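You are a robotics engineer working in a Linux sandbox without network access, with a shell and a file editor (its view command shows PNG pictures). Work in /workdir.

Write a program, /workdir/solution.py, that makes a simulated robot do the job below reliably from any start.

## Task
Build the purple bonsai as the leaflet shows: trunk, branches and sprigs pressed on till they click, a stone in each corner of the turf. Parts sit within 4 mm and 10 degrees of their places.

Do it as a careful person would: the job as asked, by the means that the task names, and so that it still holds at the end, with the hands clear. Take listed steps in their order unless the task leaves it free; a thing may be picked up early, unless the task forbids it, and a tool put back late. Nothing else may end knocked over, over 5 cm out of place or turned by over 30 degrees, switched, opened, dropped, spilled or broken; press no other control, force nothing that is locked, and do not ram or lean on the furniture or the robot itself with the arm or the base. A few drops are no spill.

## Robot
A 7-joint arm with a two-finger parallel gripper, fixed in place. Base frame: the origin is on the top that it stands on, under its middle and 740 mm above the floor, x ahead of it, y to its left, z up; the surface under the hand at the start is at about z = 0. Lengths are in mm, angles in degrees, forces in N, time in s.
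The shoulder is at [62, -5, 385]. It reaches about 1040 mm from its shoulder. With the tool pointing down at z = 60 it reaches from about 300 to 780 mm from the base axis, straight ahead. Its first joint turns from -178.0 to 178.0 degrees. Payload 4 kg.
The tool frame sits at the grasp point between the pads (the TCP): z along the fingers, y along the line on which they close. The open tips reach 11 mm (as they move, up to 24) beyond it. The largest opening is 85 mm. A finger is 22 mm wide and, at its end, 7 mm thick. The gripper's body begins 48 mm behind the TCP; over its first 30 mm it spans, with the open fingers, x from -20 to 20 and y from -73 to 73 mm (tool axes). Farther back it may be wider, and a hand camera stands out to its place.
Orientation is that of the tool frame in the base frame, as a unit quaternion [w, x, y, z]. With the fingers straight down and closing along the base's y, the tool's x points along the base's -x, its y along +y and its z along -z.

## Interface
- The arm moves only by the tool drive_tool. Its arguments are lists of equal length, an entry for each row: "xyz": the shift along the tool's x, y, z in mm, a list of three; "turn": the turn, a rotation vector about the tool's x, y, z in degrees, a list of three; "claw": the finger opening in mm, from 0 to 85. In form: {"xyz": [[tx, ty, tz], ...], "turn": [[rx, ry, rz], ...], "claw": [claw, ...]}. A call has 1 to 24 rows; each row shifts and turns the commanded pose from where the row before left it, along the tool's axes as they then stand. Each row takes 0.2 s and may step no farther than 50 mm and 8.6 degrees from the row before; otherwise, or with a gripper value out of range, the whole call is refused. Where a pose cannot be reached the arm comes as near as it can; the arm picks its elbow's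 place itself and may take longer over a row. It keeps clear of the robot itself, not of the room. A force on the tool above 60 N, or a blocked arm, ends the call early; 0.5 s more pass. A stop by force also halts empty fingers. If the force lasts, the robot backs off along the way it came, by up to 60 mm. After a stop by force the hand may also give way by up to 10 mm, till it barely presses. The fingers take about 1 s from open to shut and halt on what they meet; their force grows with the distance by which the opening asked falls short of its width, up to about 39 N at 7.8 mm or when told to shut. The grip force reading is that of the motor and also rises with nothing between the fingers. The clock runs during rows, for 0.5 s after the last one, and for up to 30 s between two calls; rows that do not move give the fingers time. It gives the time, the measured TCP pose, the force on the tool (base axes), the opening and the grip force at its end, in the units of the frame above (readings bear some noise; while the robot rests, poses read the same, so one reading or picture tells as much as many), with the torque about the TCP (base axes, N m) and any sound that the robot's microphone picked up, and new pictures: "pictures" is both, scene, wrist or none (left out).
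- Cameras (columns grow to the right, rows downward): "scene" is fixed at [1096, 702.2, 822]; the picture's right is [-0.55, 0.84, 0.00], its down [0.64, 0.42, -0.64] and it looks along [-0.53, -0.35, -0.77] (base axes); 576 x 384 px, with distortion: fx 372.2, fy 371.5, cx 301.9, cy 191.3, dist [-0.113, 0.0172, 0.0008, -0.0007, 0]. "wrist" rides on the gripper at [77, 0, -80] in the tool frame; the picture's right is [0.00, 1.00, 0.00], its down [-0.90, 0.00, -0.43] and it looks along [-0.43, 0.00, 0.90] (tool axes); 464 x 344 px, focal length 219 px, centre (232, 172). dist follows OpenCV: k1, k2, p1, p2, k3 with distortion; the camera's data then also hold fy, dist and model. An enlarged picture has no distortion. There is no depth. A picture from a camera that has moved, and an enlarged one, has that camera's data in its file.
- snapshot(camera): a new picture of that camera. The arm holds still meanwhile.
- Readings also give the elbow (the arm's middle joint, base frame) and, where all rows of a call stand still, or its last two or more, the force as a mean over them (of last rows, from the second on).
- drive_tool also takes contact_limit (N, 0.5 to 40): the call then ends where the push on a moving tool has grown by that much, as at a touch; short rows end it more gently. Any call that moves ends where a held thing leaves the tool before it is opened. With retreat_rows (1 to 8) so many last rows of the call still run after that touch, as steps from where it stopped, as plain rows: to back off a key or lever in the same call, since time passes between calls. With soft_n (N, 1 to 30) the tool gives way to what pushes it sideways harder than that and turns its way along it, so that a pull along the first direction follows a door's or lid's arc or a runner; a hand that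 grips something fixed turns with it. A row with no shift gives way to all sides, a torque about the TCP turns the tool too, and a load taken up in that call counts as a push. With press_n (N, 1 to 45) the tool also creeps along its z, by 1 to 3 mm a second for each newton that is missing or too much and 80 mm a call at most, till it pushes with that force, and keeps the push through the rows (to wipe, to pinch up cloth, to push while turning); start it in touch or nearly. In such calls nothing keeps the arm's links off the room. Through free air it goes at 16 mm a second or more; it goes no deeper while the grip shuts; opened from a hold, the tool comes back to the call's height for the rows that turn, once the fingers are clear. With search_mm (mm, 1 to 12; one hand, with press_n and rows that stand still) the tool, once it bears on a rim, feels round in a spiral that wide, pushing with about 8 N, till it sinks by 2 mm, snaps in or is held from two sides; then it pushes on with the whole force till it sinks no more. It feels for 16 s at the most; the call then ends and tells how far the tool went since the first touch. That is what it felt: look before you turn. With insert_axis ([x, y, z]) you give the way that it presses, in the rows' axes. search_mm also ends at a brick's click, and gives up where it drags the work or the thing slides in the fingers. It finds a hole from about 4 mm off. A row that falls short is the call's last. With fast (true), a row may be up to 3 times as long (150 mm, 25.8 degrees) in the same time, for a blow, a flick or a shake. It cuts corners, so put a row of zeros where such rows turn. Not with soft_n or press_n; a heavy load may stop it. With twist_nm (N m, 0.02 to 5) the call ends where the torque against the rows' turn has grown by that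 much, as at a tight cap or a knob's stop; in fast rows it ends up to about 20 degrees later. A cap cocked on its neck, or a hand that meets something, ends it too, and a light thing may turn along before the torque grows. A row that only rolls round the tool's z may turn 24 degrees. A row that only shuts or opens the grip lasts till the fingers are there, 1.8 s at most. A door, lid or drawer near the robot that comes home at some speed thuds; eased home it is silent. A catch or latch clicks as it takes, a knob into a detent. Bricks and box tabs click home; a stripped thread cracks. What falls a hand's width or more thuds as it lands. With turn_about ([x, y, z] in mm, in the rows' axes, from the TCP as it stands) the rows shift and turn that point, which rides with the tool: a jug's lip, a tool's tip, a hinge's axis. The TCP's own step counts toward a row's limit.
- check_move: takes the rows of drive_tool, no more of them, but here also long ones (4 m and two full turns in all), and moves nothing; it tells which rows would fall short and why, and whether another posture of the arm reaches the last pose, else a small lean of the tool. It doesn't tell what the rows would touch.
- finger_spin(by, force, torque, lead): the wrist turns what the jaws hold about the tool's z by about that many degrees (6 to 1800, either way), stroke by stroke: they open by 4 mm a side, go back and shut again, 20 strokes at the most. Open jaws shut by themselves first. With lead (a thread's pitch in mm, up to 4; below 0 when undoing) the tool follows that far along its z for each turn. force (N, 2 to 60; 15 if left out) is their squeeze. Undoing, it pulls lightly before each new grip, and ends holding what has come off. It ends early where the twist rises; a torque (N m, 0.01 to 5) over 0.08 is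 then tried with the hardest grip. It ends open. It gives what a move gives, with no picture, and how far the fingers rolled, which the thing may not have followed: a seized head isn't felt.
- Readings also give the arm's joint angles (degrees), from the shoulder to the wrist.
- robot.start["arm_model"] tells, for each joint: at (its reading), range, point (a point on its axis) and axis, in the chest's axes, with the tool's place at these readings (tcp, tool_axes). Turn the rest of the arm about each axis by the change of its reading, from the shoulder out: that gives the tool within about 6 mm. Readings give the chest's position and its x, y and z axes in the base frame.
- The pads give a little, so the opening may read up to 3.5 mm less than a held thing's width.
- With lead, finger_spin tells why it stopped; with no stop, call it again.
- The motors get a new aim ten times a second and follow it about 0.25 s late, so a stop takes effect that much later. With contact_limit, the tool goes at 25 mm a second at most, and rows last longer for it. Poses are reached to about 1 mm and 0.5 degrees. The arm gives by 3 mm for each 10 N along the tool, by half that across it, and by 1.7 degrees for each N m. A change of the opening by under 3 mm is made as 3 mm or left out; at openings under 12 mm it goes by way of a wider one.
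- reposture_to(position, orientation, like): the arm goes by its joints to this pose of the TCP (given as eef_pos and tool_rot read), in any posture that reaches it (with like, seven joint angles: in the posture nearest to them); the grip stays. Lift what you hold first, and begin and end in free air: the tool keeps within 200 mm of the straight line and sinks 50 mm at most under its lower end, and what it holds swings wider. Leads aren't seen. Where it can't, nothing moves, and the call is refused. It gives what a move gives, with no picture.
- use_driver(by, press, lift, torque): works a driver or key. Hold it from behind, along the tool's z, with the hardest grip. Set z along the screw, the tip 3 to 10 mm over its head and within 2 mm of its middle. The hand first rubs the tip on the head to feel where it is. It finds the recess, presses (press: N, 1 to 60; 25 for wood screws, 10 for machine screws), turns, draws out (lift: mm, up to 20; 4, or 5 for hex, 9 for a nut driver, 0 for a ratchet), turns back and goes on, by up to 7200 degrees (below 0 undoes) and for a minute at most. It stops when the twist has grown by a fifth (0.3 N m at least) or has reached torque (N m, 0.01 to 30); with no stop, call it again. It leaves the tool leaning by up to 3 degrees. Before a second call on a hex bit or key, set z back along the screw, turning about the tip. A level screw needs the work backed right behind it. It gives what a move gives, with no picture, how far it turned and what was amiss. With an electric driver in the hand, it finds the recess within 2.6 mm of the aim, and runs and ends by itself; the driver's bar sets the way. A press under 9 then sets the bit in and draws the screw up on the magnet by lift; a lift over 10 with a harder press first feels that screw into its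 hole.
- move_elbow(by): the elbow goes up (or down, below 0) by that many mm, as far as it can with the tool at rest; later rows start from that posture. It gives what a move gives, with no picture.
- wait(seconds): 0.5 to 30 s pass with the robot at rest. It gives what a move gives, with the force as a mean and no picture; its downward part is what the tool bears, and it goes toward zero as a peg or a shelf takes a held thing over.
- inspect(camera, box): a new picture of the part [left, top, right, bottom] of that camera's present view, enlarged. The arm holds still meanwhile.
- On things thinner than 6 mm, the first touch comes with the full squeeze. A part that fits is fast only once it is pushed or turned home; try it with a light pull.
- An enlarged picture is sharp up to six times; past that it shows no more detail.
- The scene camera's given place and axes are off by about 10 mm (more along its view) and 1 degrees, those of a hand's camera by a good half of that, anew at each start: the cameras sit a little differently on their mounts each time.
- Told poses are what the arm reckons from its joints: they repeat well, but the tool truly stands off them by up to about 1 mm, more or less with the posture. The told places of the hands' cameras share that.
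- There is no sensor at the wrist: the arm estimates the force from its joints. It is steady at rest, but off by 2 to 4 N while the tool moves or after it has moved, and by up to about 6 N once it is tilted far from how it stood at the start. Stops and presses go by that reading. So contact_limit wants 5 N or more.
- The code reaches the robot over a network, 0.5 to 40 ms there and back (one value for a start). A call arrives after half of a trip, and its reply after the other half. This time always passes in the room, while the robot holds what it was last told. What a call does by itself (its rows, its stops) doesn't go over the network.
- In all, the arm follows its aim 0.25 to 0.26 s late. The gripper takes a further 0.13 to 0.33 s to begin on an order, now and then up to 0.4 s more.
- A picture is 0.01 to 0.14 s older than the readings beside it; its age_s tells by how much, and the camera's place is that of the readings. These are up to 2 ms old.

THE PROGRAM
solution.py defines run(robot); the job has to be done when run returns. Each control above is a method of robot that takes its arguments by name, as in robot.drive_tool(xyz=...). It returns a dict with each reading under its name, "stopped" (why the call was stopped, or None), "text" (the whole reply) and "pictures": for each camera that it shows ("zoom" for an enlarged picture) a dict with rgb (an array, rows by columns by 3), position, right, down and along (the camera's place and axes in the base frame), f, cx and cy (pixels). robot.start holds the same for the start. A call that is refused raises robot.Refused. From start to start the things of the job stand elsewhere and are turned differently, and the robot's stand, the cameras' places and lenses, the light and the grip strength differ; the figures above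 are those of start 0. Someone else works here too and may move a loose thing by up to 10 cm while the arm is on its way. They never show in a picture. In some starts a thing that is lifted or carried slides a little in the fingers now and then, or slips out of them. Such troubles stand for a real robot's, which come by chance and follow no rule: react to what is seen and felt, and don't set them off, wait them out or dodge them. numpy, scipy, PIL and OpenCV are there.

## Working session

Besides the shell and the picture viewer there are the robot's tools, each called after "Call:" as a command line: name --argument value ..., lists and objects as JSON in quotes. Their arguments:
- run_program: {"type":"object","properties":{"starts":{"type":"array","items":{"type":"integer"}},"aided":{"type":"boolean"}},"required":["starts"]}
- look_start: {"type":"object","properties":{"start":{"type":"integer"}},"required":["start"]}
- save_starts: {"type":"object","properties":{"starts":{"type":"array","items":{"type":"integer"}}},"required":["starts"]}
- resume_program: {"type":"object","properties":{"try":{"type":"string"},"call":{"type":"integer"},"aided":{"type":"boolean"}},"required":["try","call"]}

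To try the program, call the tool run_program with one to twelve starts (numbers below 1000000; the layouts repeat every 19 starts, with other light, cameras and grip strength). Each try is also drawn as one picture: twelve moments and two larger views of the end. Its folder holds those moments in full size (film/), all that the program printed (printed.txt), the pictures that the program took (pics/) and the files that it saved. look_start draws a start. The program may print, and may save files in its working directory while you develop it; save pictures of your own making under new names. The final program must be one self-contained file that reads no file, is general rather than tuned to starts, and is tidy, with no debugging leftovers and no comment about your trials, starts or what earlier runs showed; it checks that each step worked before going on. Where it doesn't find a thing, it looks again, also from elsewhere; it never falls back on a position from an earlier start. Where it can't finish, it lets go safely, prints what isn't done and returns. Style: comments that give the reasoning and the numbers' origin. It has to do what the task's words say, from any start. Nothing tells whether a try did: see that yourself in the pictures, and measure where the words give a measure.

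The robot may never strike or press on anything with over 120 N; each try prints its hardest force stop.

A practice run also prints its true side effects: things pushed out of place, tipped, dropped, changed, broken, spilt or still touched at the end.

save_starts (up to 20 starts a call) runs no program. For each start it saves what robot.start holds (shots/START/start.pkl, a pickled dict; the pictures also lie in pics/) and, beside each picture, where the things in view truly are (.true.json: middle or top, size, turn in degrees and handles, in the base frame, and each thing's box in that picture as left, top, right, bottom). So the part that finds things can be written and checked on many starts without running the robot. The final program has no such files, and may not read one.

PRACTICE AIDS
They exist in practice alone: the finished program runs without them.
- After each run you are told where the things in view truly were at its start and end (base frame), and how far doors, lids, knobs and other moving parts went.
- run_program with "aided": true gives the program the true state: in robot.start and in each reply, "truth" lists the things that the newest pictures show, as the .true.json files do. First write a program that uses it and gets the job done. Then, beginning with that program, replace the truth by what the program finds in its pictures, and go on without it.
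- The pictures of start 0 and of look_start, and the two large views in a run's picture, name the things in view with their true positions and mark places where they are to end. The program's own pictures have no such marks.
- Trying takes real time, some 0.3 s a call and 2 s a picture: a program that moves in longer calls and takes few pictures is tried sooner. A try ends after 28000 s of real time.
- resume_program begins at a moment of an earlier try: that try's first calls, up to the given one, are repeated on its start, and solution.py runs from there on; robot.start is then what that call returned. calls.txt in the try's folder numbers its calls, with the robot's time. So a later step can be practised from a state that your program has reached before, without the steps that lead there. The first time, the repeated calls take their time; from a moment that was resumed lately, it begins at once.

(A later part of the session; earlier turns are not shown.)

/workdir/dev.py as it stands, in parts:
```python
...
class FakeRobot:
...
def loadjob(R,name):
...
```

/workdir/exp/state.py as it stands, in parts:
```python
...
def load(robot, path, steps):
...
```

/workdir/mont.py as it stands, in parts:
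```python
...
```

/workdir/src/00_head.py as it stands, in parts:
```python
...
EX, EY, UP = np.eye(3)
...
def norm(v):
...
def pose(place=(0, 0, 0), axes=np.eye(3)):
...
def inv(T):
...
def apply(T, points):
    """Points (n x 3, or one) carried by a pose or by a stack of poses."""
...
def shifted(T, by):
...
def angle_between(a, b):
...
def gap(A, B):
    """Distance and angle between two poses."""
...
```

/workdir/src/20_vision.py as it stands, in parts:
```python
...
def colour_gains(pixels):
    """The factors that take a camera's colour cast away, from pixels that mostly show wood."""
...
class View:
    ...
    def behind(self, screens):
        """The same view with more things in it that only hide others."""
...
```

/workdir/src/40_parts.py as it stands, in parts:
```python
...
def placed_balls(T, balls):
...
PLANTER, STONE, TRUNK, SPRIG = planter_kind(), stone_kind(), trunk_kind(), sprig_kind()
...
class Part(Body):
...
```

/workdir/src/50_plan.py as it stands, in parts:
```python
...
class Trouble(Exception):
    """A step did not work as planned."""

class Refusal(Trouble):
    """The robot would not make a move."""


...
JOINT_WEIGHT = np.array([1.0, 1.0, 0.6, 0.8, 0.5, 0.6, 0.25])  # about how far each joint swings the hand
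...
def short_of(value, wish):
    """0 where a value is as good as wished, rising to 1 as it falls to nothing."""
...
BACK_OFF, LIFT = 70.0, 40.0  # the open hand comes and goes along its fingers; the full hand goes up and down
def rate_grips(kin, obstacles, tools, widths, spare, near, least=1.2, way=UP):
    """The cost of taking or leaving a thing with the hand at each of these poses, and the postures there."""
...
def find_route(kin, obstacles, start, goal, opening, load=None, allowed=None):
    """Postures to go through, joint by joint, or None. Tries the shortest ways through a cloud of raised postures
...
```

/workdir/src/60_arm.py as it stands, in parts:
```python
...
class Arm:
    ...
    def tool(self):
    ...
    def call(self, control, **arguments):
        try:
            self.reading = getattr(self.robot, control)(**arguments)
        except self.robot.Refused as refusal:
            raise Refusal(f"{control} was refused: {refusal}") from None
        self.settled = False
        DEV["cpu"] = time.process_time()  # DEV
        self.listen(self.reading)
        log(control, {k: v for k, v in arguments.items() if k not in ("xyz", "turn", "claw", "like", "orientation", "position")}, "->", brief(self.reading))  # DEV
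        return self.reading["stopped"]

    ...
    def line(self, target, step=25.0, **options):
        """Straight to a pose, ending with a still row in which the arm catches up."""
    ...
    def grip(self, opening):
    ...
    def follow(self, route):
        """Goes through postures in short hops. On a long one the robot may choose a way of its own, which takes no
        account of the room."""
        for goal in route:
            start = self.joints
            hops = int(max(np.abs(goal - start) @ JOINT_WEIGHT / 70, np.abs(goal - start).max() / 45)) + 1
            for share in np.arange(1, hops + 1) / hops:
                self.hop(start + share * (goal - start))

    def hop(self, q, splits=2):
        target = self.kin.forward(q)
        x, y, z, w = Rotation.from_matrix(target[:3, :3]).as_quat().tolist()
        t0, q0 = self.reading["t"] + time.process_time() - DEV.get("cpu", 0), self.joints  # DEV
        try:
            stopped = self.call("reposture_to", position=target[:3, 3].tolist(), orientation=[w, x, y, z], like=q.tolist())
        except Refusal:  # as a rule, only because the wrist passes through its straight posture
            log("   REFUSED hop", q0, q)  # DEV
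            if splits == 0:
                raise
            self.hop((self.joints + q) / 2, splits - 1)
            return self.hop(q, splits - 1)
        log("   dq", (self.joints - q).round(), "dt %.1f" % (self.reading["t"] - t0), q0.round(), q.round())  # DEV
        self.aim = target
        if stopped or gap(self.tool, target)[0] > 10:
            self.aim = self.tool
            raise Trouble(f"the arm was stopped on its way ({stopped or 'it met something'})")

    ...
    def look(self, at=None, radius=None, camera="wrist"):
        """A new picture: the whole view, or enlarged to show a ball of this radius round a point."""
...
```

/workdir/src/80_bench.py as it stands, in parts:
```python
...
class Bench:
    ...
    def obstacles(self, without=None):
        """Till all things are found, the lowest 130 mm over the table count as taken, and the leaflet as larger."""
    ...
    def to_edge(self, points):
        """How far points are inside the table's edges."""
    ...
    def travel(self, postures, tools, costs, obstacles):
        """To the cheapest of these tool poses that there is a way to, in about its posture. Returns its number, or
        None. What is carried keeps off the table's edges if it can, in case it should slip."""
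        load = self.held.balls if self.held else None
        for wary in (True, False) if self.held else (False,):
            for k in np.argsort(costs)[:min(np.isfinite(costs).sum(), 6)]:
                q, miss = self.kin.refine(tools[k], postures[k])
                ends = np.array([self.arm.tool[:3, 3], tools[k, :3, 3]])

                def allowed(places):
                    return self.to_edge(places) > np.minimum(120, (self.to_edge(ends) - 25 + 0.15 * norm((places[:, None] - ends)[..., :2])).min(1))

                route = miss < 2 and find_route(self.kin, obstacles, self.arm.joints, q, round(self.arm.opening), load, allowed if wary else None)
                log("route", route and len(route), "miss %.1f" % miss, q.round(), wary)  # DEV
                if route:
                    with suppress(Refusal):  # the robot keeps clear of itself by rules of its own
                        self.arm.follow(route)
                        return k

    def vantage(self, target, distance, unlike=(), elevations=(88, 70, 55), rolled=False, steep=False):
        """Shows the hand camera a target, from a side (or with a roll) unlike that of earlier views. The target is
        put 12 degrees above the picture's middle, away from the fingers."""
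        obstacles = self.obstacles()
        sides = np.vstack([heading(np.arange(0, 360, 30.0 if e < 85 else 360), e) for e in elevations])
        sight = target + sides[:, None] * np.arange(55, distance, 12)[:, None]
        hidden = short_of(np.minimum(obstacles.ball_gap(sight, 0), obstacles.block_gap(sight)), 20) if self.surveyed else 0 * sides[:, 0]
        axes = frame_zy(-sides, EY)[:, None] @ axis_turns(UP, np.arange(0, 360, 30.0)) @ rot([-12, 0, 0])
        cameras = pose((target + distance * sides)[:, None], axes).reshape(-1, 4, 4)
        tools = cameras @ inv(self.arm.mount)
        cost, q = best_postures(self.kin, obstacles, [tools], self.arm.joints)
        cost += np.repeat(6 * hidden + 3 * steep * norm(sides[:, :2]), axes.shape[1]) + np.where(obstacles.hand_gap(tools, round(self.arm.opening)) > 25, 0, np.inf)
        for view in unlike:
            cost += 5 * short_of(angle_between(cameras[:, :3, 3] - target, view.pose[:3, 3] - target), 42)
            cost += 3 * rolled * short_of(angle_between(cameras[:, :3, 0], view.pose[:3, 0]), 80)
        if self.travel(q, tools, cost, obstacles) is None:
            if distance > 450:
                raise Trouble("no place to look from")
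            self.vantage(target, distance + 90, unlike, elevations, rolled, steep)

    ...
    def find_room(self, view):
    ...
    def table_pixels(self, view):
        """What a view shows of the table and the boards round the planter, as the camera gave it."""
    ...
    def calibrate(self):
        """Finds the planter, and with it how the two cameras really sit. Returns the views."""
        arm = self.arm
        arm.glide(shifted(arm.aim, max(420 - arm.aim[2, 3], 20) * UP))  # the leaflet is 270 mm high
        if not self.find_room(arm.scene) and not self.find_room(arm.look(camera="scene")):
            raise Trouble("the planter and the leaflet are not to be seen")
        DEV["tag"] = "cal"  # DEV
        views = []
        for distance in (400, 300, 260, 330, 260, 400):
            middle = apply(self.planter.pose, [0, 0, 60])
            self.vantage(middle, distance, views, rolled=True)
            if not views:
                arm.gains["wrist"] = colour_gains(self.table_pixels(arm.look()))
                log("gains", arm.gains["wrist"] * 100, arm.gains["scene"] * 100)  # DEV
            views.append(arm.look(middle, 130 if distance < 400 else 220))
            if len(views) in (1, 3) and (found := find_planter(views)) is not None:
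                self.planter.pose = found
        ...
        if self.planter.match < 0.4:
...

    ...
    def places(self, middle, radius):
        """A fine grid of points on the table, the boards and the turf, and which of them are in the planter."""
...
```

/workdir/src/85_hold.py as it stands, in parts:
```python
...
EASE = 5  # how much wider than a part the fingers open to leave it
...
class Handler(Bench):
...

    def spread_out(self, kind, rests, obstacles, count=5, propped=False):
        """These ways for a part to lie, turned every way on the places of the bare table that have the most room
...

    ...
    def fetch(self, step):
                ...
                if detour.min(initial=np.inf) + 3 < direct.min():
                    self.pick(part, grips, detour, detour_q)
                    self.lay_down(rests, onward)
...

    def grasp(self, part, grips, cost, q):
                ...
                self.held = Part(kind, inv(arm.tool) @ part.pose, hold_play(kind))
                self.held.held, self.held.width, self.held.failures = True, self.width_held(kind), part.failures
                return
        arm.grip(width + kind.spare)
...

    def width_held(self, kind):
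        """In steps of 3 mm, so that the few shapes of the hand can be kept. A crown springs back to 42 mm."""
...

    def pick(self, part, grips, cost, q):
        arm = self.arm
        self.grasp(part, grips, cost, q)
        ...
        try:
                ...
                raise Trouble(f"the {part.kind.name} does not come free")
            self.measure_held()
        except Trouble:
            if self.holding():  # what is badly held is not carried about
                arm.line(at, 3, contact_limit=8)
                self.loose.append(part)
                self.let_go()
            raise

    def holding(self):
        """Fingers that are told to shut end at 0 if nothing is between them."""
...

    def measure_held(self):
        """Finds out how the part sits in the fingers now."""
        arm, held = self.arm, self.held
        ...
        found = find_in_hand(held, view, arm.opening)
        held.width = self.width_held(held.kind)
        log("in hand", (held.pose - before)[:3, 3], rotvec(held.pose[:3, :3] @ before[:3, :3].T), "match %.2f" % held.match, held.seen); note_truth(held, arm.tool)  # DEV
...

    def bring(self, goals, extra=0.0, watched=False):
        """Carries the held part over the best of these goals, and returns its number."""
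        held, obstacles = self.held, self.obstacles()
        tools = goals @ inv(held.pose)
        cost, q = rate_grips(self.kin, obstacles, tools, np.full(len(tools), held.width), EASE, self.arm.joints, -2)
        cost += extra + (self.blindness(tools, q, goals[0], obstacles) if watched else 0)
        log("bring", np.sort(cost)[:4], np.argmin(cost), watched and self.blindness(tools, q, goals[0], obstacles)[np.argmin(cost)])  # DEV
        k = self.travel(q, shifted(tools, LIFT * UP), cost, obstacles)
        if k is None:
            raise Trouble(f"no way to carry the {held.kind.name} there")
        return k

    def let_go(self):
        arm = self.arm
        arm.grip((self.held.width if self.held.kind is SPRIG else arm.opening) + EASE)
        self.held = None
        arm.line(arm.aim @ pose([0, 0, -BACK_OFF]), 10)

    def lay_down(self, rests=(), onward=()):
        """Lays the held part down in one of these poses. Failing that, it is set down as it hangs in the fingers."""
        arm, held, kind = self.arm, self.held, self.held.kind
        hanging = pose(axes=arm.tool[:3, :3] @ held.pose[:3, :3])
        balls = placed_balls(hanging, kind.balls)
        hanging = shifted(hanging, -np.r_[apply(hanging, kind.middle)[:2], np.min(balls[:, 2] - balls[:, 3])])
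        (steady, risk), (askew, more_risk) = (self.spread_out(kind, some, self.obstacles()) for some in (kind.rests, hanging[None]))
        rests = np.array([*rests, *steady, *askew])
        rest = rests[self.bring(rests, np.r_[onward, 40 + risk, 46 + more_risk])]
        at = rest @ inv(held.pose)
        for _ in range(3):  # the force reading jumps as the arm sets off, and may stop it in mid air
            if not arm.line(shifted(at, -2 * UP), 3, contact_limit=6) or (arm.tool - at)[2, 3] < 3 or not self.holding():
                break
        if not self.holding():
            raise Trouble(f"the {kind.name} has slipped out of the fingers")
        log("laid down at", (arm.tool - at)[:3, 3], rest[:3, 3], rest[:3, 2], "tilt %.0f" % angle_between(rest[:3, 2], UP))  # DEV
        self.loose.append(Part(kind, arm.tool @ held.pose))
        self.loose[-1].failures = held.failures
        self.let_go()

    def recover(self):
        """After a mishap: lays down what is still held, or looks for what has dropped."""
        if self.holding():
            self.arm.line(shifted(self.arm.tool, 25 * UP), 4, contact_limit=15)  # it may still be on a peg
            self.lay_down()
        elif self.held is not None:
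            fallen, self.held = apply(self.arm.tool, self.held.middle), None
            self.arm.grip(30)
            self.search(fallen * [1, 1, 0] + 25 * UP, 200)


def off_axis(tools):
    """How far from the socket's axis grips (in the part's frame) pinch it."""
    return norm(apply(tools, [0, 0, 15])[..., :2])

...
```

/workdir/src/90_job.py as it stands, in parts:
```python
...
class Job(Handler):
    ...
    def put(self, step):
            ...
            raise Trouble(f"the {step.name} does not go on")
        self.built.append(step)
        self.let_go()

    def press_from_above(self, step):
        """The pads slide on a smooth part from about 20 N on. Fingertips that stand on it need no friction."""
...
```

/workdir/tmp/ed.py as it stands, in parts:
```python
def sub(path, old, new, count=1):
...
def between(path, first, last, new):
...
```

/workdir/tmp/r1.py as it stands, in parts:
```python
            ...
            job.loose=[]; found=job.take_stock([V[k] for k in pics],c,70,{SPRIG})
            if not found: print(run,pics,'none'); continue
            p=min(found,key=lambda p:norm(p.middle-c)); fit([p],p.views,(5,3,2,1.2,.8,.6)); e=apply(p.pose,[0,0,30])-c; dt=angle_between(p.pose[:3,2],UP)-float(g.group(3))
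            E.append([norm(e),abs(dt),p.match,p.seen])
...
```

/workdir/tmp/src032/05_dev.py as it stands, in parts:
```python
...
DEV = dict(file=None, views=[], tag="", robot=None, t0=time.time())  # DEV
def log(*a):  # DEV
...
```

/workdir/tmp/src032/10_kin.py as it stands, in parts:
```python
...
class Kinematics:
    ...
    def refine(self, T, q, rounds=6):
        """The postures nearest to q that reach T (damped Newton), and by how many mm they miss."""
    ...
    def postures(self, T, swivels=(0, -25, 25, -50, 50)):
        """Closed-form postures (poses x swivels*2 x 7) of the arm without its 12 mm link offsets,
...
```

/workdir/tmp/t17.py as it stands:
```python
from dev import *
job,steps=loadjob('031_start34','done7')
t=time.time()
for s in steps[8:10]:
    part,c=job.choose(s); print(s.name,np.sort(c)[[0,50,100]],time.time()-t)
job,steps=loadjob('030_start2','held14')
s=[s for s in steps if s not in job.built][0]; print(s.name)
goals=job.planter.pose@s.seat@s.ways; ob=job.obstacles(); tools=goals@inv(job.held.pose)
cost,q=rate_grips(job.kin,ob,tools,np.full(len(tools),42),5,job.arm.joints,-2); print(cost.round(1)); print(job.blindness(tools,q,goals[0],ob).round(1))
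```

```bash
cd /workdir; cat dev.py; grep -v "^ *[0-9]* *dq" runs/033_start37/log.txt | cut -c1-200 | sed -n 28,110p; ls runs/033_start37
```

```text
# offline helpers
import sys,os,glob,pickle,json,time
src=''.join(open(f).read() for f in sorted(glob.glob(os.environ.get('SRC','/workdir/src')+'/*.py')))
exec(compile(src,'src','exec'),globals())
from mont import mont
np.set_printoptions(precision=2,suppress=True,linewidth=170)
def logview(p,mount=None,bias=0):
    if p['cam']=='scene': return View(p,Body(Shape([]),np.eye(4)))
    tool=shifted(told_camera(p)@inv(NOMINAL_MOUNT),-np.asarray(bias))
    return View(p,hand_body(p['grip']),tool,NOMINAL_MOUNT if mount is None else mount)
def draw(view,bodies,k=1,gamma=0.7,fitted=True):
    keep=view.pose,view.tool
    if fitted and hasattr(view,'fitted'):
        if not view.fixed: view.tool=view.fitted@inv(view.pose)@view.tool
        view.pose=view.fitted
    im=(255*(view.rgb[...,::-1]/255)**gamma).astype(np.uint8)
    im=cv2.resize(im,None,fx=k,fy=k,interpolation=cv2.INTER_CUBIC)
    o=outline(view,bodies,3)
    if o is not None:
        for u in view.project(o['point'])[0]:
            u=(u+.5)*k-.5; im[int(round(u[1])),int(round(u[0]))]=(255,255,0)
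            if k>1: im[int(round(u[1])),int(round(u[0]))-1]=(255,255,0)
    view.pose,view.tool=keep
    return im
def six(M,N=None): 
    N=NOMINAL_MOUNT if N is None else N
    return np.r_[M[:3,3]-N[:3,3],rotvec(M[:3,:3]@N[:3,:3].T)]
def baviews(R,tags):
    ba=pickle.load(open('/workdir/tmp/ba.pkl','rb'))[R]
    L=[p for p in pickle.load(open(f'/workdir/runs/{R}/log.pkl','rb')) if p['cam']=='wrist']
    V=[]
    for p,C in zip(L,ba['cams']):
        if p['tag'] in tags: V.append(View(p,hand_body(p['grip']),C@inv(ba['mount']),ba['mount']))
    return V
def shapefit(make,theta,sigma,sets,reaches,extra=None,hand=hand_body,view_play=ARM_PLAY,verbose=True):
    """sets: list of (body,views[,others]); joint GN over theta, body poses, view jitter + dilation"""
    theta=np.array(theta,float); t0=theta.copy(); nt=len(theta); sigma=np.broadcast_to(sigma,theta.shape)
    allv=[v for s in sets for v in s[1]]; cam0={id(v):(v.pose,v.tool) for v in allv}; jit={id(v):np.zeros(7) for v in allv}
    for reach in reaches:
        shape=make(theta); alts=[make(theta+0.05*np.eye(nt)[k]) for k in range(nt)]
        N=nt+6*len(sets)+7*len(allv); H=np.zeros((N,N)); g=np.zeros(N)
        H[range(nt),range(nt)]=sigma**-2.; g[:nt]=(t0-theta)/sigma**2
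        if extra:
            e0=extra(theta); E=np.array([(extra(theta+0.05*np.eye(nt)[k])-e0)/0.05 for k in range(nt)]).T; H[:nt,:nt]+=E.T@E; g[:nt]-=E.T@e0
        c=nt+6*len(sets); errs=[]
        for si,s in enumerate(sets):
            b=s[0]; b.shape=shape; sl=slice(nt+6*si,nt+6*si+6); H[sl,sl]+=np.diag(b.play**-2.)
            for v in s[1]:
                pl=np.r_[view_play,0.4]; H[c:c+7,c:c+7]+=np.diag(pl**-2.); g[c:c+7]-=jit[id(v)]/pl**2
                o=measure_outline(v,[b]+(list(s[2]) if len(s)>2 else []),reach)
                if o is not None:
                    o={k:x[o['body']==0] for k,x in o.items()}; T=b.placed(v); eye=apply(inv(T),v.pose[:3,3]); n=len(o['offset'])
                    def pts(sh):
                        P=[p[1] for p in sh.pieces(eye)]; st=np.cumsum([0]+[len(p) for p in P])[o['piece']]; P=np.vstack(P)
                        return P[st+o['corners'][:,0]]*(1-o['share'][:,None])+P[st+o['corners'][:,1]]*o['share'][:,None]
                    if n:
                        p0=pts(shape); pull=o['pull']@T[:3,:3]; J=np.zeros((n,N))
                        for k in range(nt): J[:,k]=np.sum((pts(alts[k])-p0)*pull,1)/0.05
                        J[:,sl]=twist_rows(o,slice(None),T[:3,3],v.tool[:3,:3] if b.held else np.eye(3))
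                        if not b.held: J[:,c:c+6]=-twist_rows(o,slice(None),v.pose[:3,3])
                        J[:,c+6]=1; e=o['offset']-jit[id(v)][6]; wd=np.maximum(.3*reach*o['scale'],.5); w=o['clear']/(1+(e/wd)**2)**2/np.maximum(wd,1)**2
                        H+=J.T@(J*w[:,None]); g+=J.T@(w*e); errs+=list((e/o['scale'])[o['clear']>.5])
                c+=7
        d=np.linalg.solve(H,g); theta+=d[:nt]; c=nt+6*len(sets)
        for si,s in enumerate(sets):
            s[0].pose=nudged(s[0].pose,d[nt+6*si:nt+6*si+6])
            for v in s[1]:
                jit[id(v)]+=d[c:c+7]; c+=7; C,Tl=cam0[id(v)]; v.pose=nudged(C,jit[id(v)])
                if Tl is not None: v.tool=v.pose@inv(C)@Tl
    if verbose: print('median err mm',np.median(np.abs(errs)),len(errs),'dil',np.mean([j[6] for j in jit.values()]),'jit',np.std([j[:6] for j in jit.values()],0))
    for s in sets: s[0].shape=make(theta)
    return theta,np.sqrt(np.diag(np.linalg.inv(H)))[:nt]
def rect(v,T,xr,yr,res,grid=10,gamma=1):
    X,Y=np.meshgrid(np.arange(*xr,res),np.arange(yr[1],yr[0],-res)); P=np.stack([X,Y,0*X],-1)@T[:3,:3].T+T[:3,3]
    im=(255*(sample(v.rgb,v.project(P)[0],0)[...,::-1]/255)**gamma).astype(np.uint8).copy()
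    if grid:
        for x in np.arange(np.ceil(xr[0]/grid)*grid,xr[1],grid): u=int((x-xr[0])/res); im[::2,u]=(255,255,0); cv2.putText(im,'%d'%x,(u,10),0,.33,(0,0,255))
        for y in np.arange(np.floor(yr[1]/grid)*grid,yr[0],-grid): u=int((yr[1]-y)/res); im[u,::2]=(255,255,0); cv2.putText(im,'%d'%y,(0,u),0,.33,(0,0,255))
    return im
def tri(views,pix):
    A=np.zeros((3,3)); b=np.zeros(3)
    for v,u in zip(views,pix):
        r=v.rays(np.array(u,float)); P=np.eye(3)-np.outer(r,r); A+=P; b+=P@v.pose[:3,3]
    X=np.linalg.solve(A,b); return X,[round(float(norm(v.project(X)[0]-u)),1) for v,u in zip(views,pix)]
def lines(im,view,pts,col=(0,255,255),closed=True,k=1):
    uv,z=view.project(np.array(pts,float))
    if (z>5).all(): cv2.polylines(im,[np.round(((uv+.5)*k-.5)*16).astype(np.int32)],closed,col,1,cv2.LINE_AA,4)

class FakeRobot:
    def __init__(s,start): s.start=start
def start_arm(n): return Arm(FakeRobot(pickle.load(open(f'/workdir/shots/{n}/start.pkl','rb'))))
KIN=start_arm(0).kin
def truth(n):
    T={}
    for f in glob.glob(f'/workdir/shots/*/pics/*.true.json'):
        if int(f.split('/')[3])%19==n%19:
            for t in json.load(open(f))['things']: T[(t['name'],tuple(t['centre']))]=t
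    return list(T.values())
def runviews(R,mount=None,only=None):
    R=glob.glob(f'/workdir/runs/{R}*')[0] if not R.startswith('/') else R
    M=pickle.load(open(R+'/views.pkl','rb')); F=sorted([f for f in glob.glob(R+'/pics/*.png') if int(os.path.basename(f).split('_')[0])>0],key=lambda f:int(os.path.basename(f).split('_')[0])); V=[]
    for k,(m,f) in enumerate(zip(M,F)):
        if only is not None and k+1 not in only: V.append(None); continue
        p=dict(m,rgb=cv2.imread(f)[...,::-1])
        if m['tool'] is None: v=View(p,robot_body(KIN,m['q'],m['opening']),m['arm_tool']); v.pose=m['pose']
        else: v=View(p,hand_body(m['opening']),m['tool'],inv(m['tool'])@m['pose'] if mount is None else mount)
        v.tag=m['tag']; v.number=k+1; v.meta=m; V.append(v)
    return V
SURV={0:'010_start0',3:'010_start3',6:'010_start6',9:'009_start9',10:'010_start10',12:'010_start12',16:'010_start16',18:'010_start18'}
def survey(n,R=None):
    R='/workdir/runs/'+(R or SURV[n]); B=pickle.load(open(R+'/bench.pkl','rb'))
    return B,runviews(R,B['mount'])
GAINS=pickle.load(open('/workdir/tmp/gains.pkl','rb')) if os.path.exists('/workdir/tmp/gains.pkl') and not os.environ.get('RAW') else {}
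def resumed(R):
    """views of a (possibly resumed) run: the last len(views) pictures"""
    R=glob.glob(f'/workdir/runs/{R}*')[0]; M=pickle.load(open(R+'/views.pkl','rb'))
    F=sorted([f for f in glob.glob(R+'/pics/*.png') if int(os.path.basename(f).split('_')[0])>0],key=lambda f:int(os.path.basename(f).split('_')[0]))
    class L(dict):
        def __missing__(s,k):
            m=M[k-1]
            for f in F[max(k-1+len(F)-len(M)-3,0):]:
                rgb=cv2.imread(f)[...,::-1]
                if int(rgb.sum())==m['sum']: break
            else: raise KeyError(k)
            if 'gains' not in m and R in GAINS: m['gains']=GAINS[R][m['tool'] is None]
            p=dict(m,rgb=rgb)
            if m['tool'] is None: v=View(p,robot_body(KIN,m['q'],m['opening']),m['arm_tool']); v.pose=m['pose']
            else: v=View(p,hand_body(m['opening']),m['tool'],inv(m['tool'])@m['pose'])
            v.tag=m['tag']; v.number=k; v.meta=m; v.file=f; s[k]=v; return v
    V=L(); V.tags=[m['tag'] for m in M]; return V
exec(open('/workdir/exp/state.py').read(),globals())
def loadjob(R,name):
    R=glob.glob(f'/workdir/runs/{R}*')[0]; S=pickle.load(open(f'{R}/{name}.pkl','rb')); steps=leaflet_steps()
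    return load(FakeRobot(S.get('reading',S['start'])),f'{R}/{name}.pkl',steps),steps
def show(im,k=2):
    m=(im==(255,255,0)).all(-1); im[cv2.dilate(m.astype(np.uint8),np.ones((k,k)))>0]=(255,255,0); return im
  29 reposture_to {} -> t42 [236.4, 511.9, 222.6] F[-0.6, 1.6, -0.4] w85.2 
  29 wait {'seconds': 0.5} -> t43 [236.3, 512.0, 223.0] F[-0.6, 1.6, -0.4] w85.2 
  30 picture 5 cal f336
  30 route 1 miss 0.0 [ 40.  46.   0.  56. 161. -94.  79.] False
  32 reposture_to {} -> t46 [495.1, 508.8, 356.9] F[-2.7, 1.9, -1.4] w85.2 
  33 reposture_to {} -> t48 [597.1, 515.0, 605.1] F[-1.3, -2.7, -1.4] w85.2 
  35 reposture_to {} -> t51 [514.9, 552.8, 812.6] F[-0.9, -3.2, -1.2] w85.2 
  37 reposture_to {} -> t54 [341.4, 614.9, 851.6] F[0.3, -2.4, 1.6] w85.2 
  39 reposture_to {} -> t57 [221.8, 651.2, 705.9] F[1.3, 0.4, 0.3] w85.2 
  40 reposture_to {} -> t60 [247.4, 593.3, 482.6] F[1.1, 0.2, 1.8] w85.2 
  43 reposture_to {} -> t63 [399.4, 416.5, 335.7] F[1.0, 0.9, -0.6] w85.2 
  43 wait {'seconds': 0.5} -> t64 [399.1, 416.8, 335.7] F[0.9, 0.9, -0.4] w85.2 
  44 picture 6 cal f306
  44 planter [263.6 458.8   0. ] -59.496285199701525 match 0.10565110565110565 [-2.5  2.3] mount [ 74.9   3.3 -85. ]
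  44 TROUBLE the planter could not be measured
  45 drive_tool {} -> t66 [398.8, 416.4, 420.2] F[0.0, 1.3, -1.3] w85.2 joints allow a turn about the tool's z of: [260.0, -110.0]
  45 route 1 miss 0.0 [  40.   52.    0.   46.  159. -102.  -10.] False
  47 reposture_to {} -> t69 [400.1, 425.1, 376.4] F[-0.1, 1.6, -1.8] w85.2 
  49 reposture_to {} -> t72 [399.3, 431.1, 331.3] F[0.0, 1.6, 1.5] w85.2 
  49 wait {'seconds': 0.5} -> t72 [399.4, 431.0, 331.5] F[0.0, 1.7, 1.6] w85.2 
  50 picture 7 cal f306
  50 route 1 miss 0.0 [  76.   53.   30.   53.  156.  -89. -113.] False
  51 reposture_to {} -> t75 [363.7, 468.4, 300.1] F[0.3, 0.4, 0.9] w85.2 
  53 reposture_to {} -> t78 [329.6, 500.3, 276.4] F[-0.1, -0.8, 0.7] w85.2 
  54 reposture_to {} -> t80 [295.8, 528.9, 263.8] F[-0.4, 1.6, 0.9] w85.2 
  55 wait {'seconds': 0.5} -> t81 [295.9, 529.0, 263.9] F[-0.2, 1.2, 1.3] w85.2 
  55 picture 8 cal f387
  55 route 1 miss 0.0 [  73.   47.  -35.   95. -115.  -67.  -47.] False
  57 reposture_to {} -> t84 [92.5, 654.2, 324.5] F[1.0, 1.5, 2.6] w85.2 
  59 reposture_to {} -> t86 [12.7, 745.1, 498.8] F[-0.4, -0.7, 0.7] w85.2 
  60 reposture_to {} -> t89 [85.2, 790.2, 649.3] F[1.5, -2.7, 0.1] w85.2 
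  62 reposture_to {} -> t91 [239.1, 789.9, 668.5] F[-0.9, -3.2, -0.1] w85.2 
  63 reposture_to {} -> t94 [350.9, 744.2, 541.4] F[0.1, -4.5, 1.8] w85.2 
  65 reposture_to {} -> t97 [334.6, 648.5, 349.4] F[-0.6, -1.1, 0.1] w85.2 
  66 reposture_to {} -> t99 [187.7, 511.3, 205.6] F[-0.7, 2.1, -0.1] w85.2 
  67 wait {'seconds': 0.5} -> t100 [187.7, 511.3, 205.6] F[-0.8, 2.2, -0.2] w85.2 
  68 picture 9 cal f335
  68 route 1 miss 0.0 [ 46.  49.   0.  59. -22.  84. -13.] False
  69 reposture_to {} -> t103 [246.9, 719.2, 259.1] F[0.9, -0.4, -1.7] w85.2 
  71 reposture_to {} -> t106 [266.1, 786.7, 324.8] F[1.8, -1.8, 0.8] w85.2 
  72 reposture_to {} -> t108 [290.5, 699.7, 305.3] F[2.0, 0.2, -0.2] w85.2 
  74 reposture_to {} -> t111 [364.9, 481.8, 276.0] F[-0.2, 2.7, 1.5] w85.2 
  74 wait {'seconds': 0.5} -> t112 [364.9, 482.3, 275.5] F[0.1, 3.0, 1.5] w85.2 
  75 picture 10 cal f426
  75 route 1 miss 0.0 [ 75.  50. -33.  89.  59.  73. -43.] False
  77 reposture_to {} -> t115 [265.1, 436.7, 205.8] F[0.0, 1.3, 1.4] w85.2 
  78 reposture_to {} -> t117 [181.8, 501.0, 202.7] F[0.3, 1.2, -0.3] w85.2 
  79 wait {'seconds': 0.5} -> t118 [182.1, 500.7, 202.4] F[0.3, 1.4, -0.2] w85.2 
  79 picture 11 cal f336
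  79 route 1 miss 0.0 [  58.    6.    0.  121.  -12.   30. -111.] False
  81 reposture_to {} -> t120 [193.4, 424.2, 230.1] F[-2.8, 1.8, -0.5] w85.2 
  82 reposture_to {} -> t122 [203.6, 388.5, 270.3] F[0.7, 1.7, -1.1] w85.2 
  83 reposture_to {} -> t124 [248.7, 372.6, 333.0] F[0.8, 1.3, -1.7] w85.2 
  83 wait {'seconds': 0.5} -> t125 [248.6, 372.7, 332.9] F[1.0, 1.5, -1.6] w85.2 
  84 picture 12 cal f306
  85 planter [272.1 494.   -0.1] -58.20685319555355 match 0.7896414342629482 [-11.8  11.7] mount [ 77.3  -4.8 -80.2]
  85 route 1 miss 0.0 [ 59.  12.   0. 118. -18.  70. -77.] False
  86 reposture_to {} -> t128 [105.3, 244.6, 315.8] F[0.8, 1.0, -0.7] w85.2 
  87 wait {'seconds': 0.5} -> t129 [105.3, 244.6, 315.8] F[0.8, 1.0, -0.7] w85.2 
  87 picture 13 near f219
  88 route 1 miss 0.0 [ 88.  15.   0. 106. -11.  73.  65.] False
  89 reposture_to {} -> t132 [88.1, 262.3, 319.1] F[-0.6, 0.6, -0.2] w85.2 
  91 reposture_to {} -> t134 [67.8, 279.5, 323.4] F[2.0, 1.3, 0.4] w85.2 
  92 reposture_to {} -> t137 [42.8, 295.4, 328.3] F[-1.1, 0.3, -0.1] w85.2 
  92    REFUSED hop [ 81.   14.2   0.5 108.9 -12.7  72.2  29.8] [ 87.7  15.2   0.1 105.9 -11.   73.1  65.3]
  92    REFUSED hop [ 81.   14.2   0.5 108.9 -12.7  72.2  29.8] [ 84.4  14.7   0.3 107.4 -11.9  72.6  47.5]
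  93 reposture_to {} -> t138 [35.8, 299.7, 329.5] F[-0.1, 0.9, 0.0] w85.2 
  93    REFUSED hop [ 80.9  14.7  -2.  107.8 -11.6  72.5  37.5] [ 84.4  14.7   0.3 107.4 -11.9  72.6  47.5]
  93 route 1 miss 0.0 [ 66.  29. -52.  98.  12.  78.  56.] False
  94 reposture_to {} -> t140 [2.5, 302.6, 321.1] F[-0.2, -0.1, 0.0] w85.2 
  95 reposture_to {} -> t142 [-36.6, 322.7, 333.7] F[-1.5, 2.5, -0.7] w85.2 
  96 wait {'seconds': 0.5} -> t142 [-36.6, 321.8, 334.2] F[-0.6, 3.2, -0.8] w85.2 
  96 picture 14 near f219
 109 route None miss 0.0 [-142.   27.    0.  128.   24.   68. -138.] False
 116 route None miss 0.0 [162.  13.   0. 114.  17.  70.  45.] False
 123 route None miss 0.0 [-139.   26.   56.  117.    4.   67.  136.] False
 127 route None miss 0.0 [-142.   32.   47.  114.    5.   70.  158.] False
 131 route None miss 0.0 [163.  38.   0.  91.  15.  87. 132.] False
 135 route None miss 0.0 [-120.   37.   42.  122.    8.   65. -137.] False
 140 route None miss 0.0 [-130.   14.    0.  122.   16.   85.  150.] False
 144 route None miss 0.0 [-139.    7.    0.  122.   16.   85.  129.] False
 148 route None miss 0.0 [-139.   21.    0.  115.   20.   86. -133.] False
 153 route None miss 0.0 [-146.   -2.    0.  124.   16.   85.  108.] False
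calls.txt
film
film.png
log.txt
pics
printed.txt
solution.py
views.pkl
```

View /workdir/runs/033_start37/pics/000_scene.png

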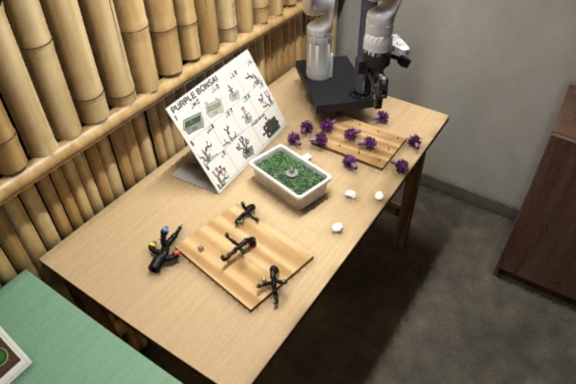

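```bash
cd /workdir/tmp; cat ed.py; cat > e1.py <<'EOF'
from ed import *
# 1: letting go
sub('85','''                self.held.held, self.held.width, self.held.failures = True, self.width_held(kind), part.failures
''','''                self.held.held, self.held.width, self.held.failures = True, width * (kind is SPRIG), part.failures
                self.held.width = self.width_held()
''')
between('85','    def width_held(self, kind):','    def pick(self','''    def width_held(self):
        """In steps of 3 mm, so that the few shapes of the hand can be kept. A crown springs back from the squeeze by
        nearly a third, to 42 mm or more."""
        opening = self.arm.opening
        if self.held.kind is SPRIG and opening > 20:
            opening = max(opening, min(1.25 * opening, 48), self.held.width, 42)
        return 3 * np.ceil(opening / 3)

''')
sub('85','held.width = self.width_held(held.kind)','held.width = self.width_held()')
sub('85','    def pick(self, part, grips, cost, q):\n','    def pick(self, part, grips, cost, q, rough=False):\n')
sub('85','''            self.measure_held()
        except Trouble:''','''            self.measure_held(rough)
        except Trouble:''')
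sub('85','''                self.loose.append(part)
                self.let_go()
            raise''','''                self.let_go()
                self.loose.append(part)
            raise''')
sub('85','''    def measure_held(self):
        """Finds out how the part sits in the fingers now."""''','''    def measure_held(self, rough=False):
        """Finds out how the part sits in the fingers now. If a rough idea will do, it need not be seen."""''')
sub('85','        if not found:\n','        if not found and not rough:\n')
sub('85','self.pick(part, grips, detour, detour_q)','self.pick(part, grips, detour, detour_q, rough=kind is SPRIG)  # its crown may hide its stem')
between('85','    def let_go(self):','    def recover(self):','''    def let_go(self):
        """Opens, backs off and shuts again, to feel whether the part has stayed behind."""
        arm, held = self.arm, self.held
        arm.grip(max(arm.opening, held.width * (held.kind is SPRIG)) + EASE)
        arm.line(arm.aim @ pose([0, 0, -BACK_OFF]), 10)
        arm.grip(0)
        if self.holding():
            held.width += 6
            raise Trouble(f"the {held.kind.name} has stayed in the fingers")
        self.held = None
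        arm.grip(30)

    def bring_to_rest(self, rests, onward):
        """Carries the held part over one of these poses, or else over another in which it lies still. Failing that,
        it is to be set down as it hangs in the fingers. Returns the pose."""
        kind = self.held.kind
        hanging = pose(axes=self.arm.tool[:3, :3] @ self.held.pose[:3, :3])
        balls = placed_balls(hanging, kind.balls)
        hanging = shifted(hanging, -np.r_[apply(hanging, kind.middle)[:2], np.min(balls[:, 2] - balls[:, 3])])
        for spots in (6, 35):
            (steady, risk), (askew, more) = (self.spread_out(kind, some, self.obstacles(), spots) for some in (kind.rests, hanging[None]))
            goals = np.array([*rests, *steady, *askew])
            with suppress(NoWay):
                return goals[self.bring(goals, np.r_[onward, 40 + risk, 46 + more])]
        raise Trouble(f"no room to lay the {kind.name} down")

    def lay_down(self, rests=(), onward=()):
        arm, held = self.arm, self.held
        rest = self.bring_to_rest(rests, onward)
        at = rest @ inv(held.pose)
        for _ in range(3):  # the force reading jumps as the arm sets off, and may stop it in mid air
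            if not arm.line(shifted(at, -2 * UP), 3, contact_limit=6) or (arm.tool - at)[2, 3] < 3 or not self.holding():
                break
        if not self.holding():
            raise Trouble(f"the {held.kind.name} has slipped out of the fingers")
        log("laid down at", (arm.tool - at)[:3, 3], rest[:3, 3], rest[:3, 2], "tilt %.0f" % angle_between(rest[:3, 2], UP))  # DEV
        part = Part(held.kind, arm.tool @ held.pose)
        part.failures = held.failures
        self.let_go()
        self.loose.append(part)

''')
sub('85','''        tools = goals @ inv(held.pose)
        cost, q = rate_grips(self.kin, obstacles, tools, np.full''','''        tools = goals.reshape(-1, 4, 4) @ inv(held.pose)
        cost, q = rate_grips(self.kin, obstacles, tools, np.full''')
sub('85','raise Trouble(f"no way to carry the {held.kind.name} there")','raise NoWay(f"no way to carry the {held.kind.name} there")')
sub('85','def spread_out(self, kind, rests, obstacles, count=5, propped=False)','def spread_out(self, kind, rests, obstacles, count, propped=False)')
sub('50','''class Refusal(Trouble):
    """The robot would not make a move."""''','''class NoWay(Trouble):
    """There is no way to a place, or the robot would not go it."""''')
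sub('60','raise Refusal(','raise NoWay(')
sub('60','except Refusal:','except NoWay:')
sub('90','''        self.built.append(step)
        self.let_go()

    def press_from''','''        self.let_go()
        self.built.append(step)

    def press_from''')
# 3: hops
sub('60','''                self.hop(start + share * (goal - start))
''','''                self.hop(start + share * (goal - start))
        if gap(self.tool, self.aim)[0] > 10:
            self.aim = self.tool
            raise Trouble("the arm did not arrive")
''')
sub('60','''        if stopped or gap(self.tool, target)[0] > 10:
''','''        if stopped or gap(self.tool, target)[0] > 40:  # stretched out, it ends up to 20 mm off with nothing in its way
''')
# 4: routes
between('80','        load = self.held.balls if self.held else None','    def vantage(','''        load = self.held.balls if self.held else None
        for wary in (True, False) if self.held else (False,):
            left = costs.copy()
            for _ in range(min(np.isfinite(costs).sum(), 6)):
                k = np.argmin(left)
                q, miss = self.kin.refine(tools[k], postures[k])
                ends = np.array([self.arm.tool[:3, 3], tools[k, :3, 3]])

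                def allowed(places):
                    return self.to_edge(places) > np.minimum(120, (self.to_edge(ends) - 25 + 0.15 * norm((places[:, None] - ends)[..., :2])).min(1))

                route = miss < 2 and find_route(self.kin, obstacles, self.arm.joints, q, round(self.arm.opening), load, allowed if wary else None)
                log("route", route and len(route), "miss %.1f" % miss, q.round(), wary)  # DEV
                if route:
                    with suppress(NoWay):  # the robot keeps clear of itself by rules of its own
                        self.arm.follow(route)
                        return k
                # Postures like this one will hardly do better, and near ones are the easiest to get to.
                left += 1.5 * short_of(np.abs(postures - q) @ JOINT_WEIGHT, 150) + np.abs(postures - self.arm.joints) @ JOINT_WEIGHT / 300
                left[k] = np.inf

''')
EOF
python e1.py; cd ..; grep -n "Refusal" src/*; grep -n "class Part" -A 28 src/40*; cat exp/state.py
```

```text
def sub(path, old, new, count=1):
    path=[p for p in __import__('glob').glob('/workdir/src/'+path+'*')][0] if path[0].isdigit() else path
    s=open(path).read(); assert s.count(old)>=1, (path, old); assert count==0 or s.count(old)==1,(path,'twice',old); open(path,'w').write(s.replace(old,new))
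def between(path, first, last, new):
    path=[p for p in __import__('glob').glob('/workdir/src/'+path+'*')][0] if path[0].isdigit() else path
    s=open(path).read(); a=s.index(first); b=s.index(last,a) if last else len(s); open(path,'w').write(s[:a]+new+s[b:])
250:class Part(Body):
251-    def __init__(self, kind, at, play=(4, 4, 4, 6, 6, 6)):
252-        super().__init__(kind.shape, at, play, pivot=kind.middle)
253-        self.kind, self.views = kind, []
254-        self.tried, self.failures = [], 0  # the grips that have failed on it, and how often it has as a whole
255-
256-    @property
257-    def on_peg(self):
258-        """Whether it stands upright on a board."""
259-        return self.kind is not STONE and self.pose[2, 2] > 0.99 and abs(self.pose[2, 3] - BOARD_TOP) < 5
260-
261-    @property
262-    def middle(self):
263-        return apply(self.pose, self.kind.middle)
264-
265-    @property
266-    def balls(self):
267-        return placed_balls(self.pose, self.kind.balls)
268-
269-
KINDS = {k.name: k for k in (PLANTER, STONE, SPRIG, *BLACK_KINDS, *BOARDS)}
def dump(job, name):
    a = job.arm
    P = lambda p: (p.kind.name, p.pose)
    save(name, dict(table=job.table, leaflet=job.leaflet, planter=job.planter.pose, gains=a.gains, mount=a.mount, scene=a.scene.pose, cal=a.scene_is_calibrated, aim=a.aim, claw=a.claw,
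        boards=[P(p) for p in job.boards], loose=[P(p) for p in job.loose], built=[(s.name, s.measured) for s in job.built], slack=[s.name for s in job.built if not s.fast], counted=job.counted, new=1,
        held=None if job.held is None else (*P(job.held), job.held.width), t=a.reading["t"], reading={k: v for k, v in a.reading.items() if k not in ("truth", "pictures")}, start={k: v for k, v in DEV["start"].items() if k != "truth"}))
    log("STATE", name, "t", a.reading["t"])
def load(robot, path, steps):
    S = pickle.load(open(path, "rb"))
    now = robot.start
    class R:
        start = S["start"]
    job = Job(R); a = job.arm; a.robot = robot; a.reading = now; DEV["start"] = S["start"]
    if "joint angles" not in now: a.call("wait", seconds=0.5)
    a.mount, a.scene.pose, a.scene_is_calibrated, a.aim, a.claw = S["mount"], S["scene"], S["cal"], S["aim"], S["claw"]
    a.gains = S.get("gains", a.gains)
    job.table, job.leaflet, job.surveyed = S["table"], S["leaflet"], True
    job.planter = Part(PLANTER, S["planter"], play=(15, 15, 0.5, 0.05, 0.05, 5))
    job.boards = [Part(KINDS[k], T) for k, T in S["boards"]]; job.loose = [Part(KINDS[k], T) for k, T in S["loose"]]
    for name, seat in S["built"]:
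        s = [s for s in steps if s.name == name][0]; s.measured = seat if "new" in S else None; job.built.append(s); s.fast = name not in S.get("slack", ())
    job.counted = S.get("counted", 18)
    if S["held"]:
        k, T, w = S["held"]; job.held = Part(KINDS[k], T, (1.2, 1.0, 1.2, 3, 6, 3)); job.held.held, job.held.width = True, w
        if k == "sprig": job.held.shape = sprig_shape(min(a.opening / 40, 1))
    return job
class Resumed:
    def __init__(s, robot): s.real, s.start = robot, pickle.load(open(RESUME, "rb"))["start"]
```

```bash
cd /workdir/tmp; cat > e1.py <<'EOF'
from ed import *
sub('85','''True, width * (kind is SPRIG), part.failures
                self.held.width = self.width_held()
''','''True, width, part.failures
''')
sub('85','''        arm.grip(max(arm.opening, held.width * (held.kind is SPRIG)) + EASE)
''','''        arm.grip(max(arm.opening, held.width - 3 * (held.kind is not SPRIG)) + EASE)
''')
sub('85','''log("bring", np.sort(cost)[:4], np.argmin(cost), watched''','''len(cost) and log("bring", np.sort(cost)[:4], np.argmin(cost), watched''')
EOF
python e1.py; cd ..; cat > tmp/t20.py <<'EOF'
from dev import *
import re
R=glob.glob('runs/033_start25')[0]; print(sorted(os.path.basename(f) for f in glob.glob(R+'/*.pkl')))
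job,steps=loadjob('033_start25','trouble0')
print(job.held and job.held.kind.name)
job.arm.follow=lambda route: print('follow',len(route))
t=time.time(); print(job.bring_to_rest((),()),time.time()-t)
EOF
python tmp/t20.py; python tmp/t17.py | tail -5; grep -n "def colour_gains" -B6 -A 22 src/20*
```

```text
['bench.pkl', 'done0.pkl', 'done1.pkl', 'done2.pkl', 'done3.pkl', 'done4.pkl', 'held0.pkl', 'held1.pkl', 'held2.pkl', 'held3.pkl', 'held4.pkl', 'lineup23.pkl', 'lineup33.pkl', 'lineup43.pkl', 'lineup53.pkl', 'trouble0.pkl', 'trouble1.pkl', 'trouble2.pkl', 'trouble3.pkl', 'trouble4.pkl', 'trouble5.pkl', 'trouble6.pkl', 'trouble7.pkl', 'trouble8.pkl', 'trouble9.pkl', 'views.pkl']
trunk
follow 4
[[  -0.94    0.04   -0.32  627.88]
 [  -0.32    0.1     0.94 -126.79]
 [   0.07    0.99   -0.08   30.96]
 [   0.      0.      0.      1.  ]] 1.8868799209594727
sprig 1 on the forked branch [0.71 1.06 1.35] 0.6432089805603027
sprig 2 on the forked branch [0.69 0.99 1.28] 1.273834228515625
sprig 3 on the long branch
[inf inf inf inf inf inf inf inf inf inf inf inf inf inf inf inf inf inf 1.7 4.4 inf inf inf inf]
[1.1 3.9 4.5 3.4 0.6 0.1 0.  0.  0.  0.  0.  0.  0.  0.  2.2 2.6 1.5 3.3 3.9 1.2 2.  2.  2.3 1.4]
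16-    "leaves": (0, 0, 0),  # the same, but a stem in front of them is still made out
17-}
18-COLOURS = list(COLOUR_MIX)
19-WOOD = np.array([1, 0.85, 0.63])  # red : green : blue of the lit table, as a camera with no colour cast sees it
20-
21-
22:def colour_gains(pixels):
23-    """The factors that take a camera's colour cast away, from pixels that mostly show wood."""
24-    pixels = pixels[pixels.max(1) < 250] + 5.0
25-    if len(pixels) < 50:
26-        return np.ones(3)
27-    lit = pixels[pixels.sum(1) >= np.median(pixels.sum(1))]
28-    gains = WOOD / np.median(lit / lit[:, :1], 0)
29-    return gains / gains.mean()
30-
31-
32-def balanced(rgb, gains):
33-    """A channel at its limit was really brighter still: white has to stay white."""
34-    out = rgb * np.float32(gains)
35-    return out + np.clip((rgb - np.float32(243)) / 10, 0, 1) * (out.max(-1, keepdims=True) - out)
36-
37-
38-def colour_masks(rgb):
39-    """How far each pixel is inside each colour class. Ratios of channels stand changes of light: the wood's
40-    shadows are browner than the wood, and white has about 1 : 0.97 : 0.9."""
41-    r, g, b = cv2.split(cv2.GaussianBlur(rgb, (0, 0), 0.6) + 5)
42-    bright = max(np.percentile(r[::4, ::4], 85), 150)
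43-    warm = (b / r)[::4, ::4][(r > 0.6 * bright)[::4, ::4]]
44-    warm = warm[(warm > 0.45) & (warm < 0.76)]
```

```bash
cd /workdir/tmp; cat > e1.py <<'EOF'
from ed import *
sub('80','''                arm.gains["wrist"] = colour_gains(self.table_pixels(arm.look()))
''','''                arm.gains = dict(wrist=colour_gains(self.table_pixels(arm.look())), scene=colour_gains(self.table_pixels(arm.scene)))
''')
EOF
python e1.py; cd ..; PAT=10 ./prep.py - -; python tmp/lint.py; cat > tmp/t21.py <<'EOF'
from dev import *
for n in (2,5,7):
    job=Job(FakeRobot(pickle.load(open(f'/workdir/shots/{n}/start.pkl','rb')))); print(job.find_room(job.arm.scene), job.arm.gains['scene'], colour_gains(job.table_pixels(job.arm.scene)))
EOF
python tmp/t21.py
```

```text
2733 solution.py
undefined set()
unused {'sys', 'least_squares', 'run', 'wrap', 'ndimage'}
unused methods/attrs set()
unknown attrs {'HOMES', 'FAR'}
unused local HOOK {'job', 'steps'}
unused local load {'start'}
True [1.08 1.04 0.87] [1.03 1.01 0.96]
True [1.   0.99 1.01] [1.   0.99 1.  ]
True [0.99 1.   1.01] [0.99 0.99 1.02]
```

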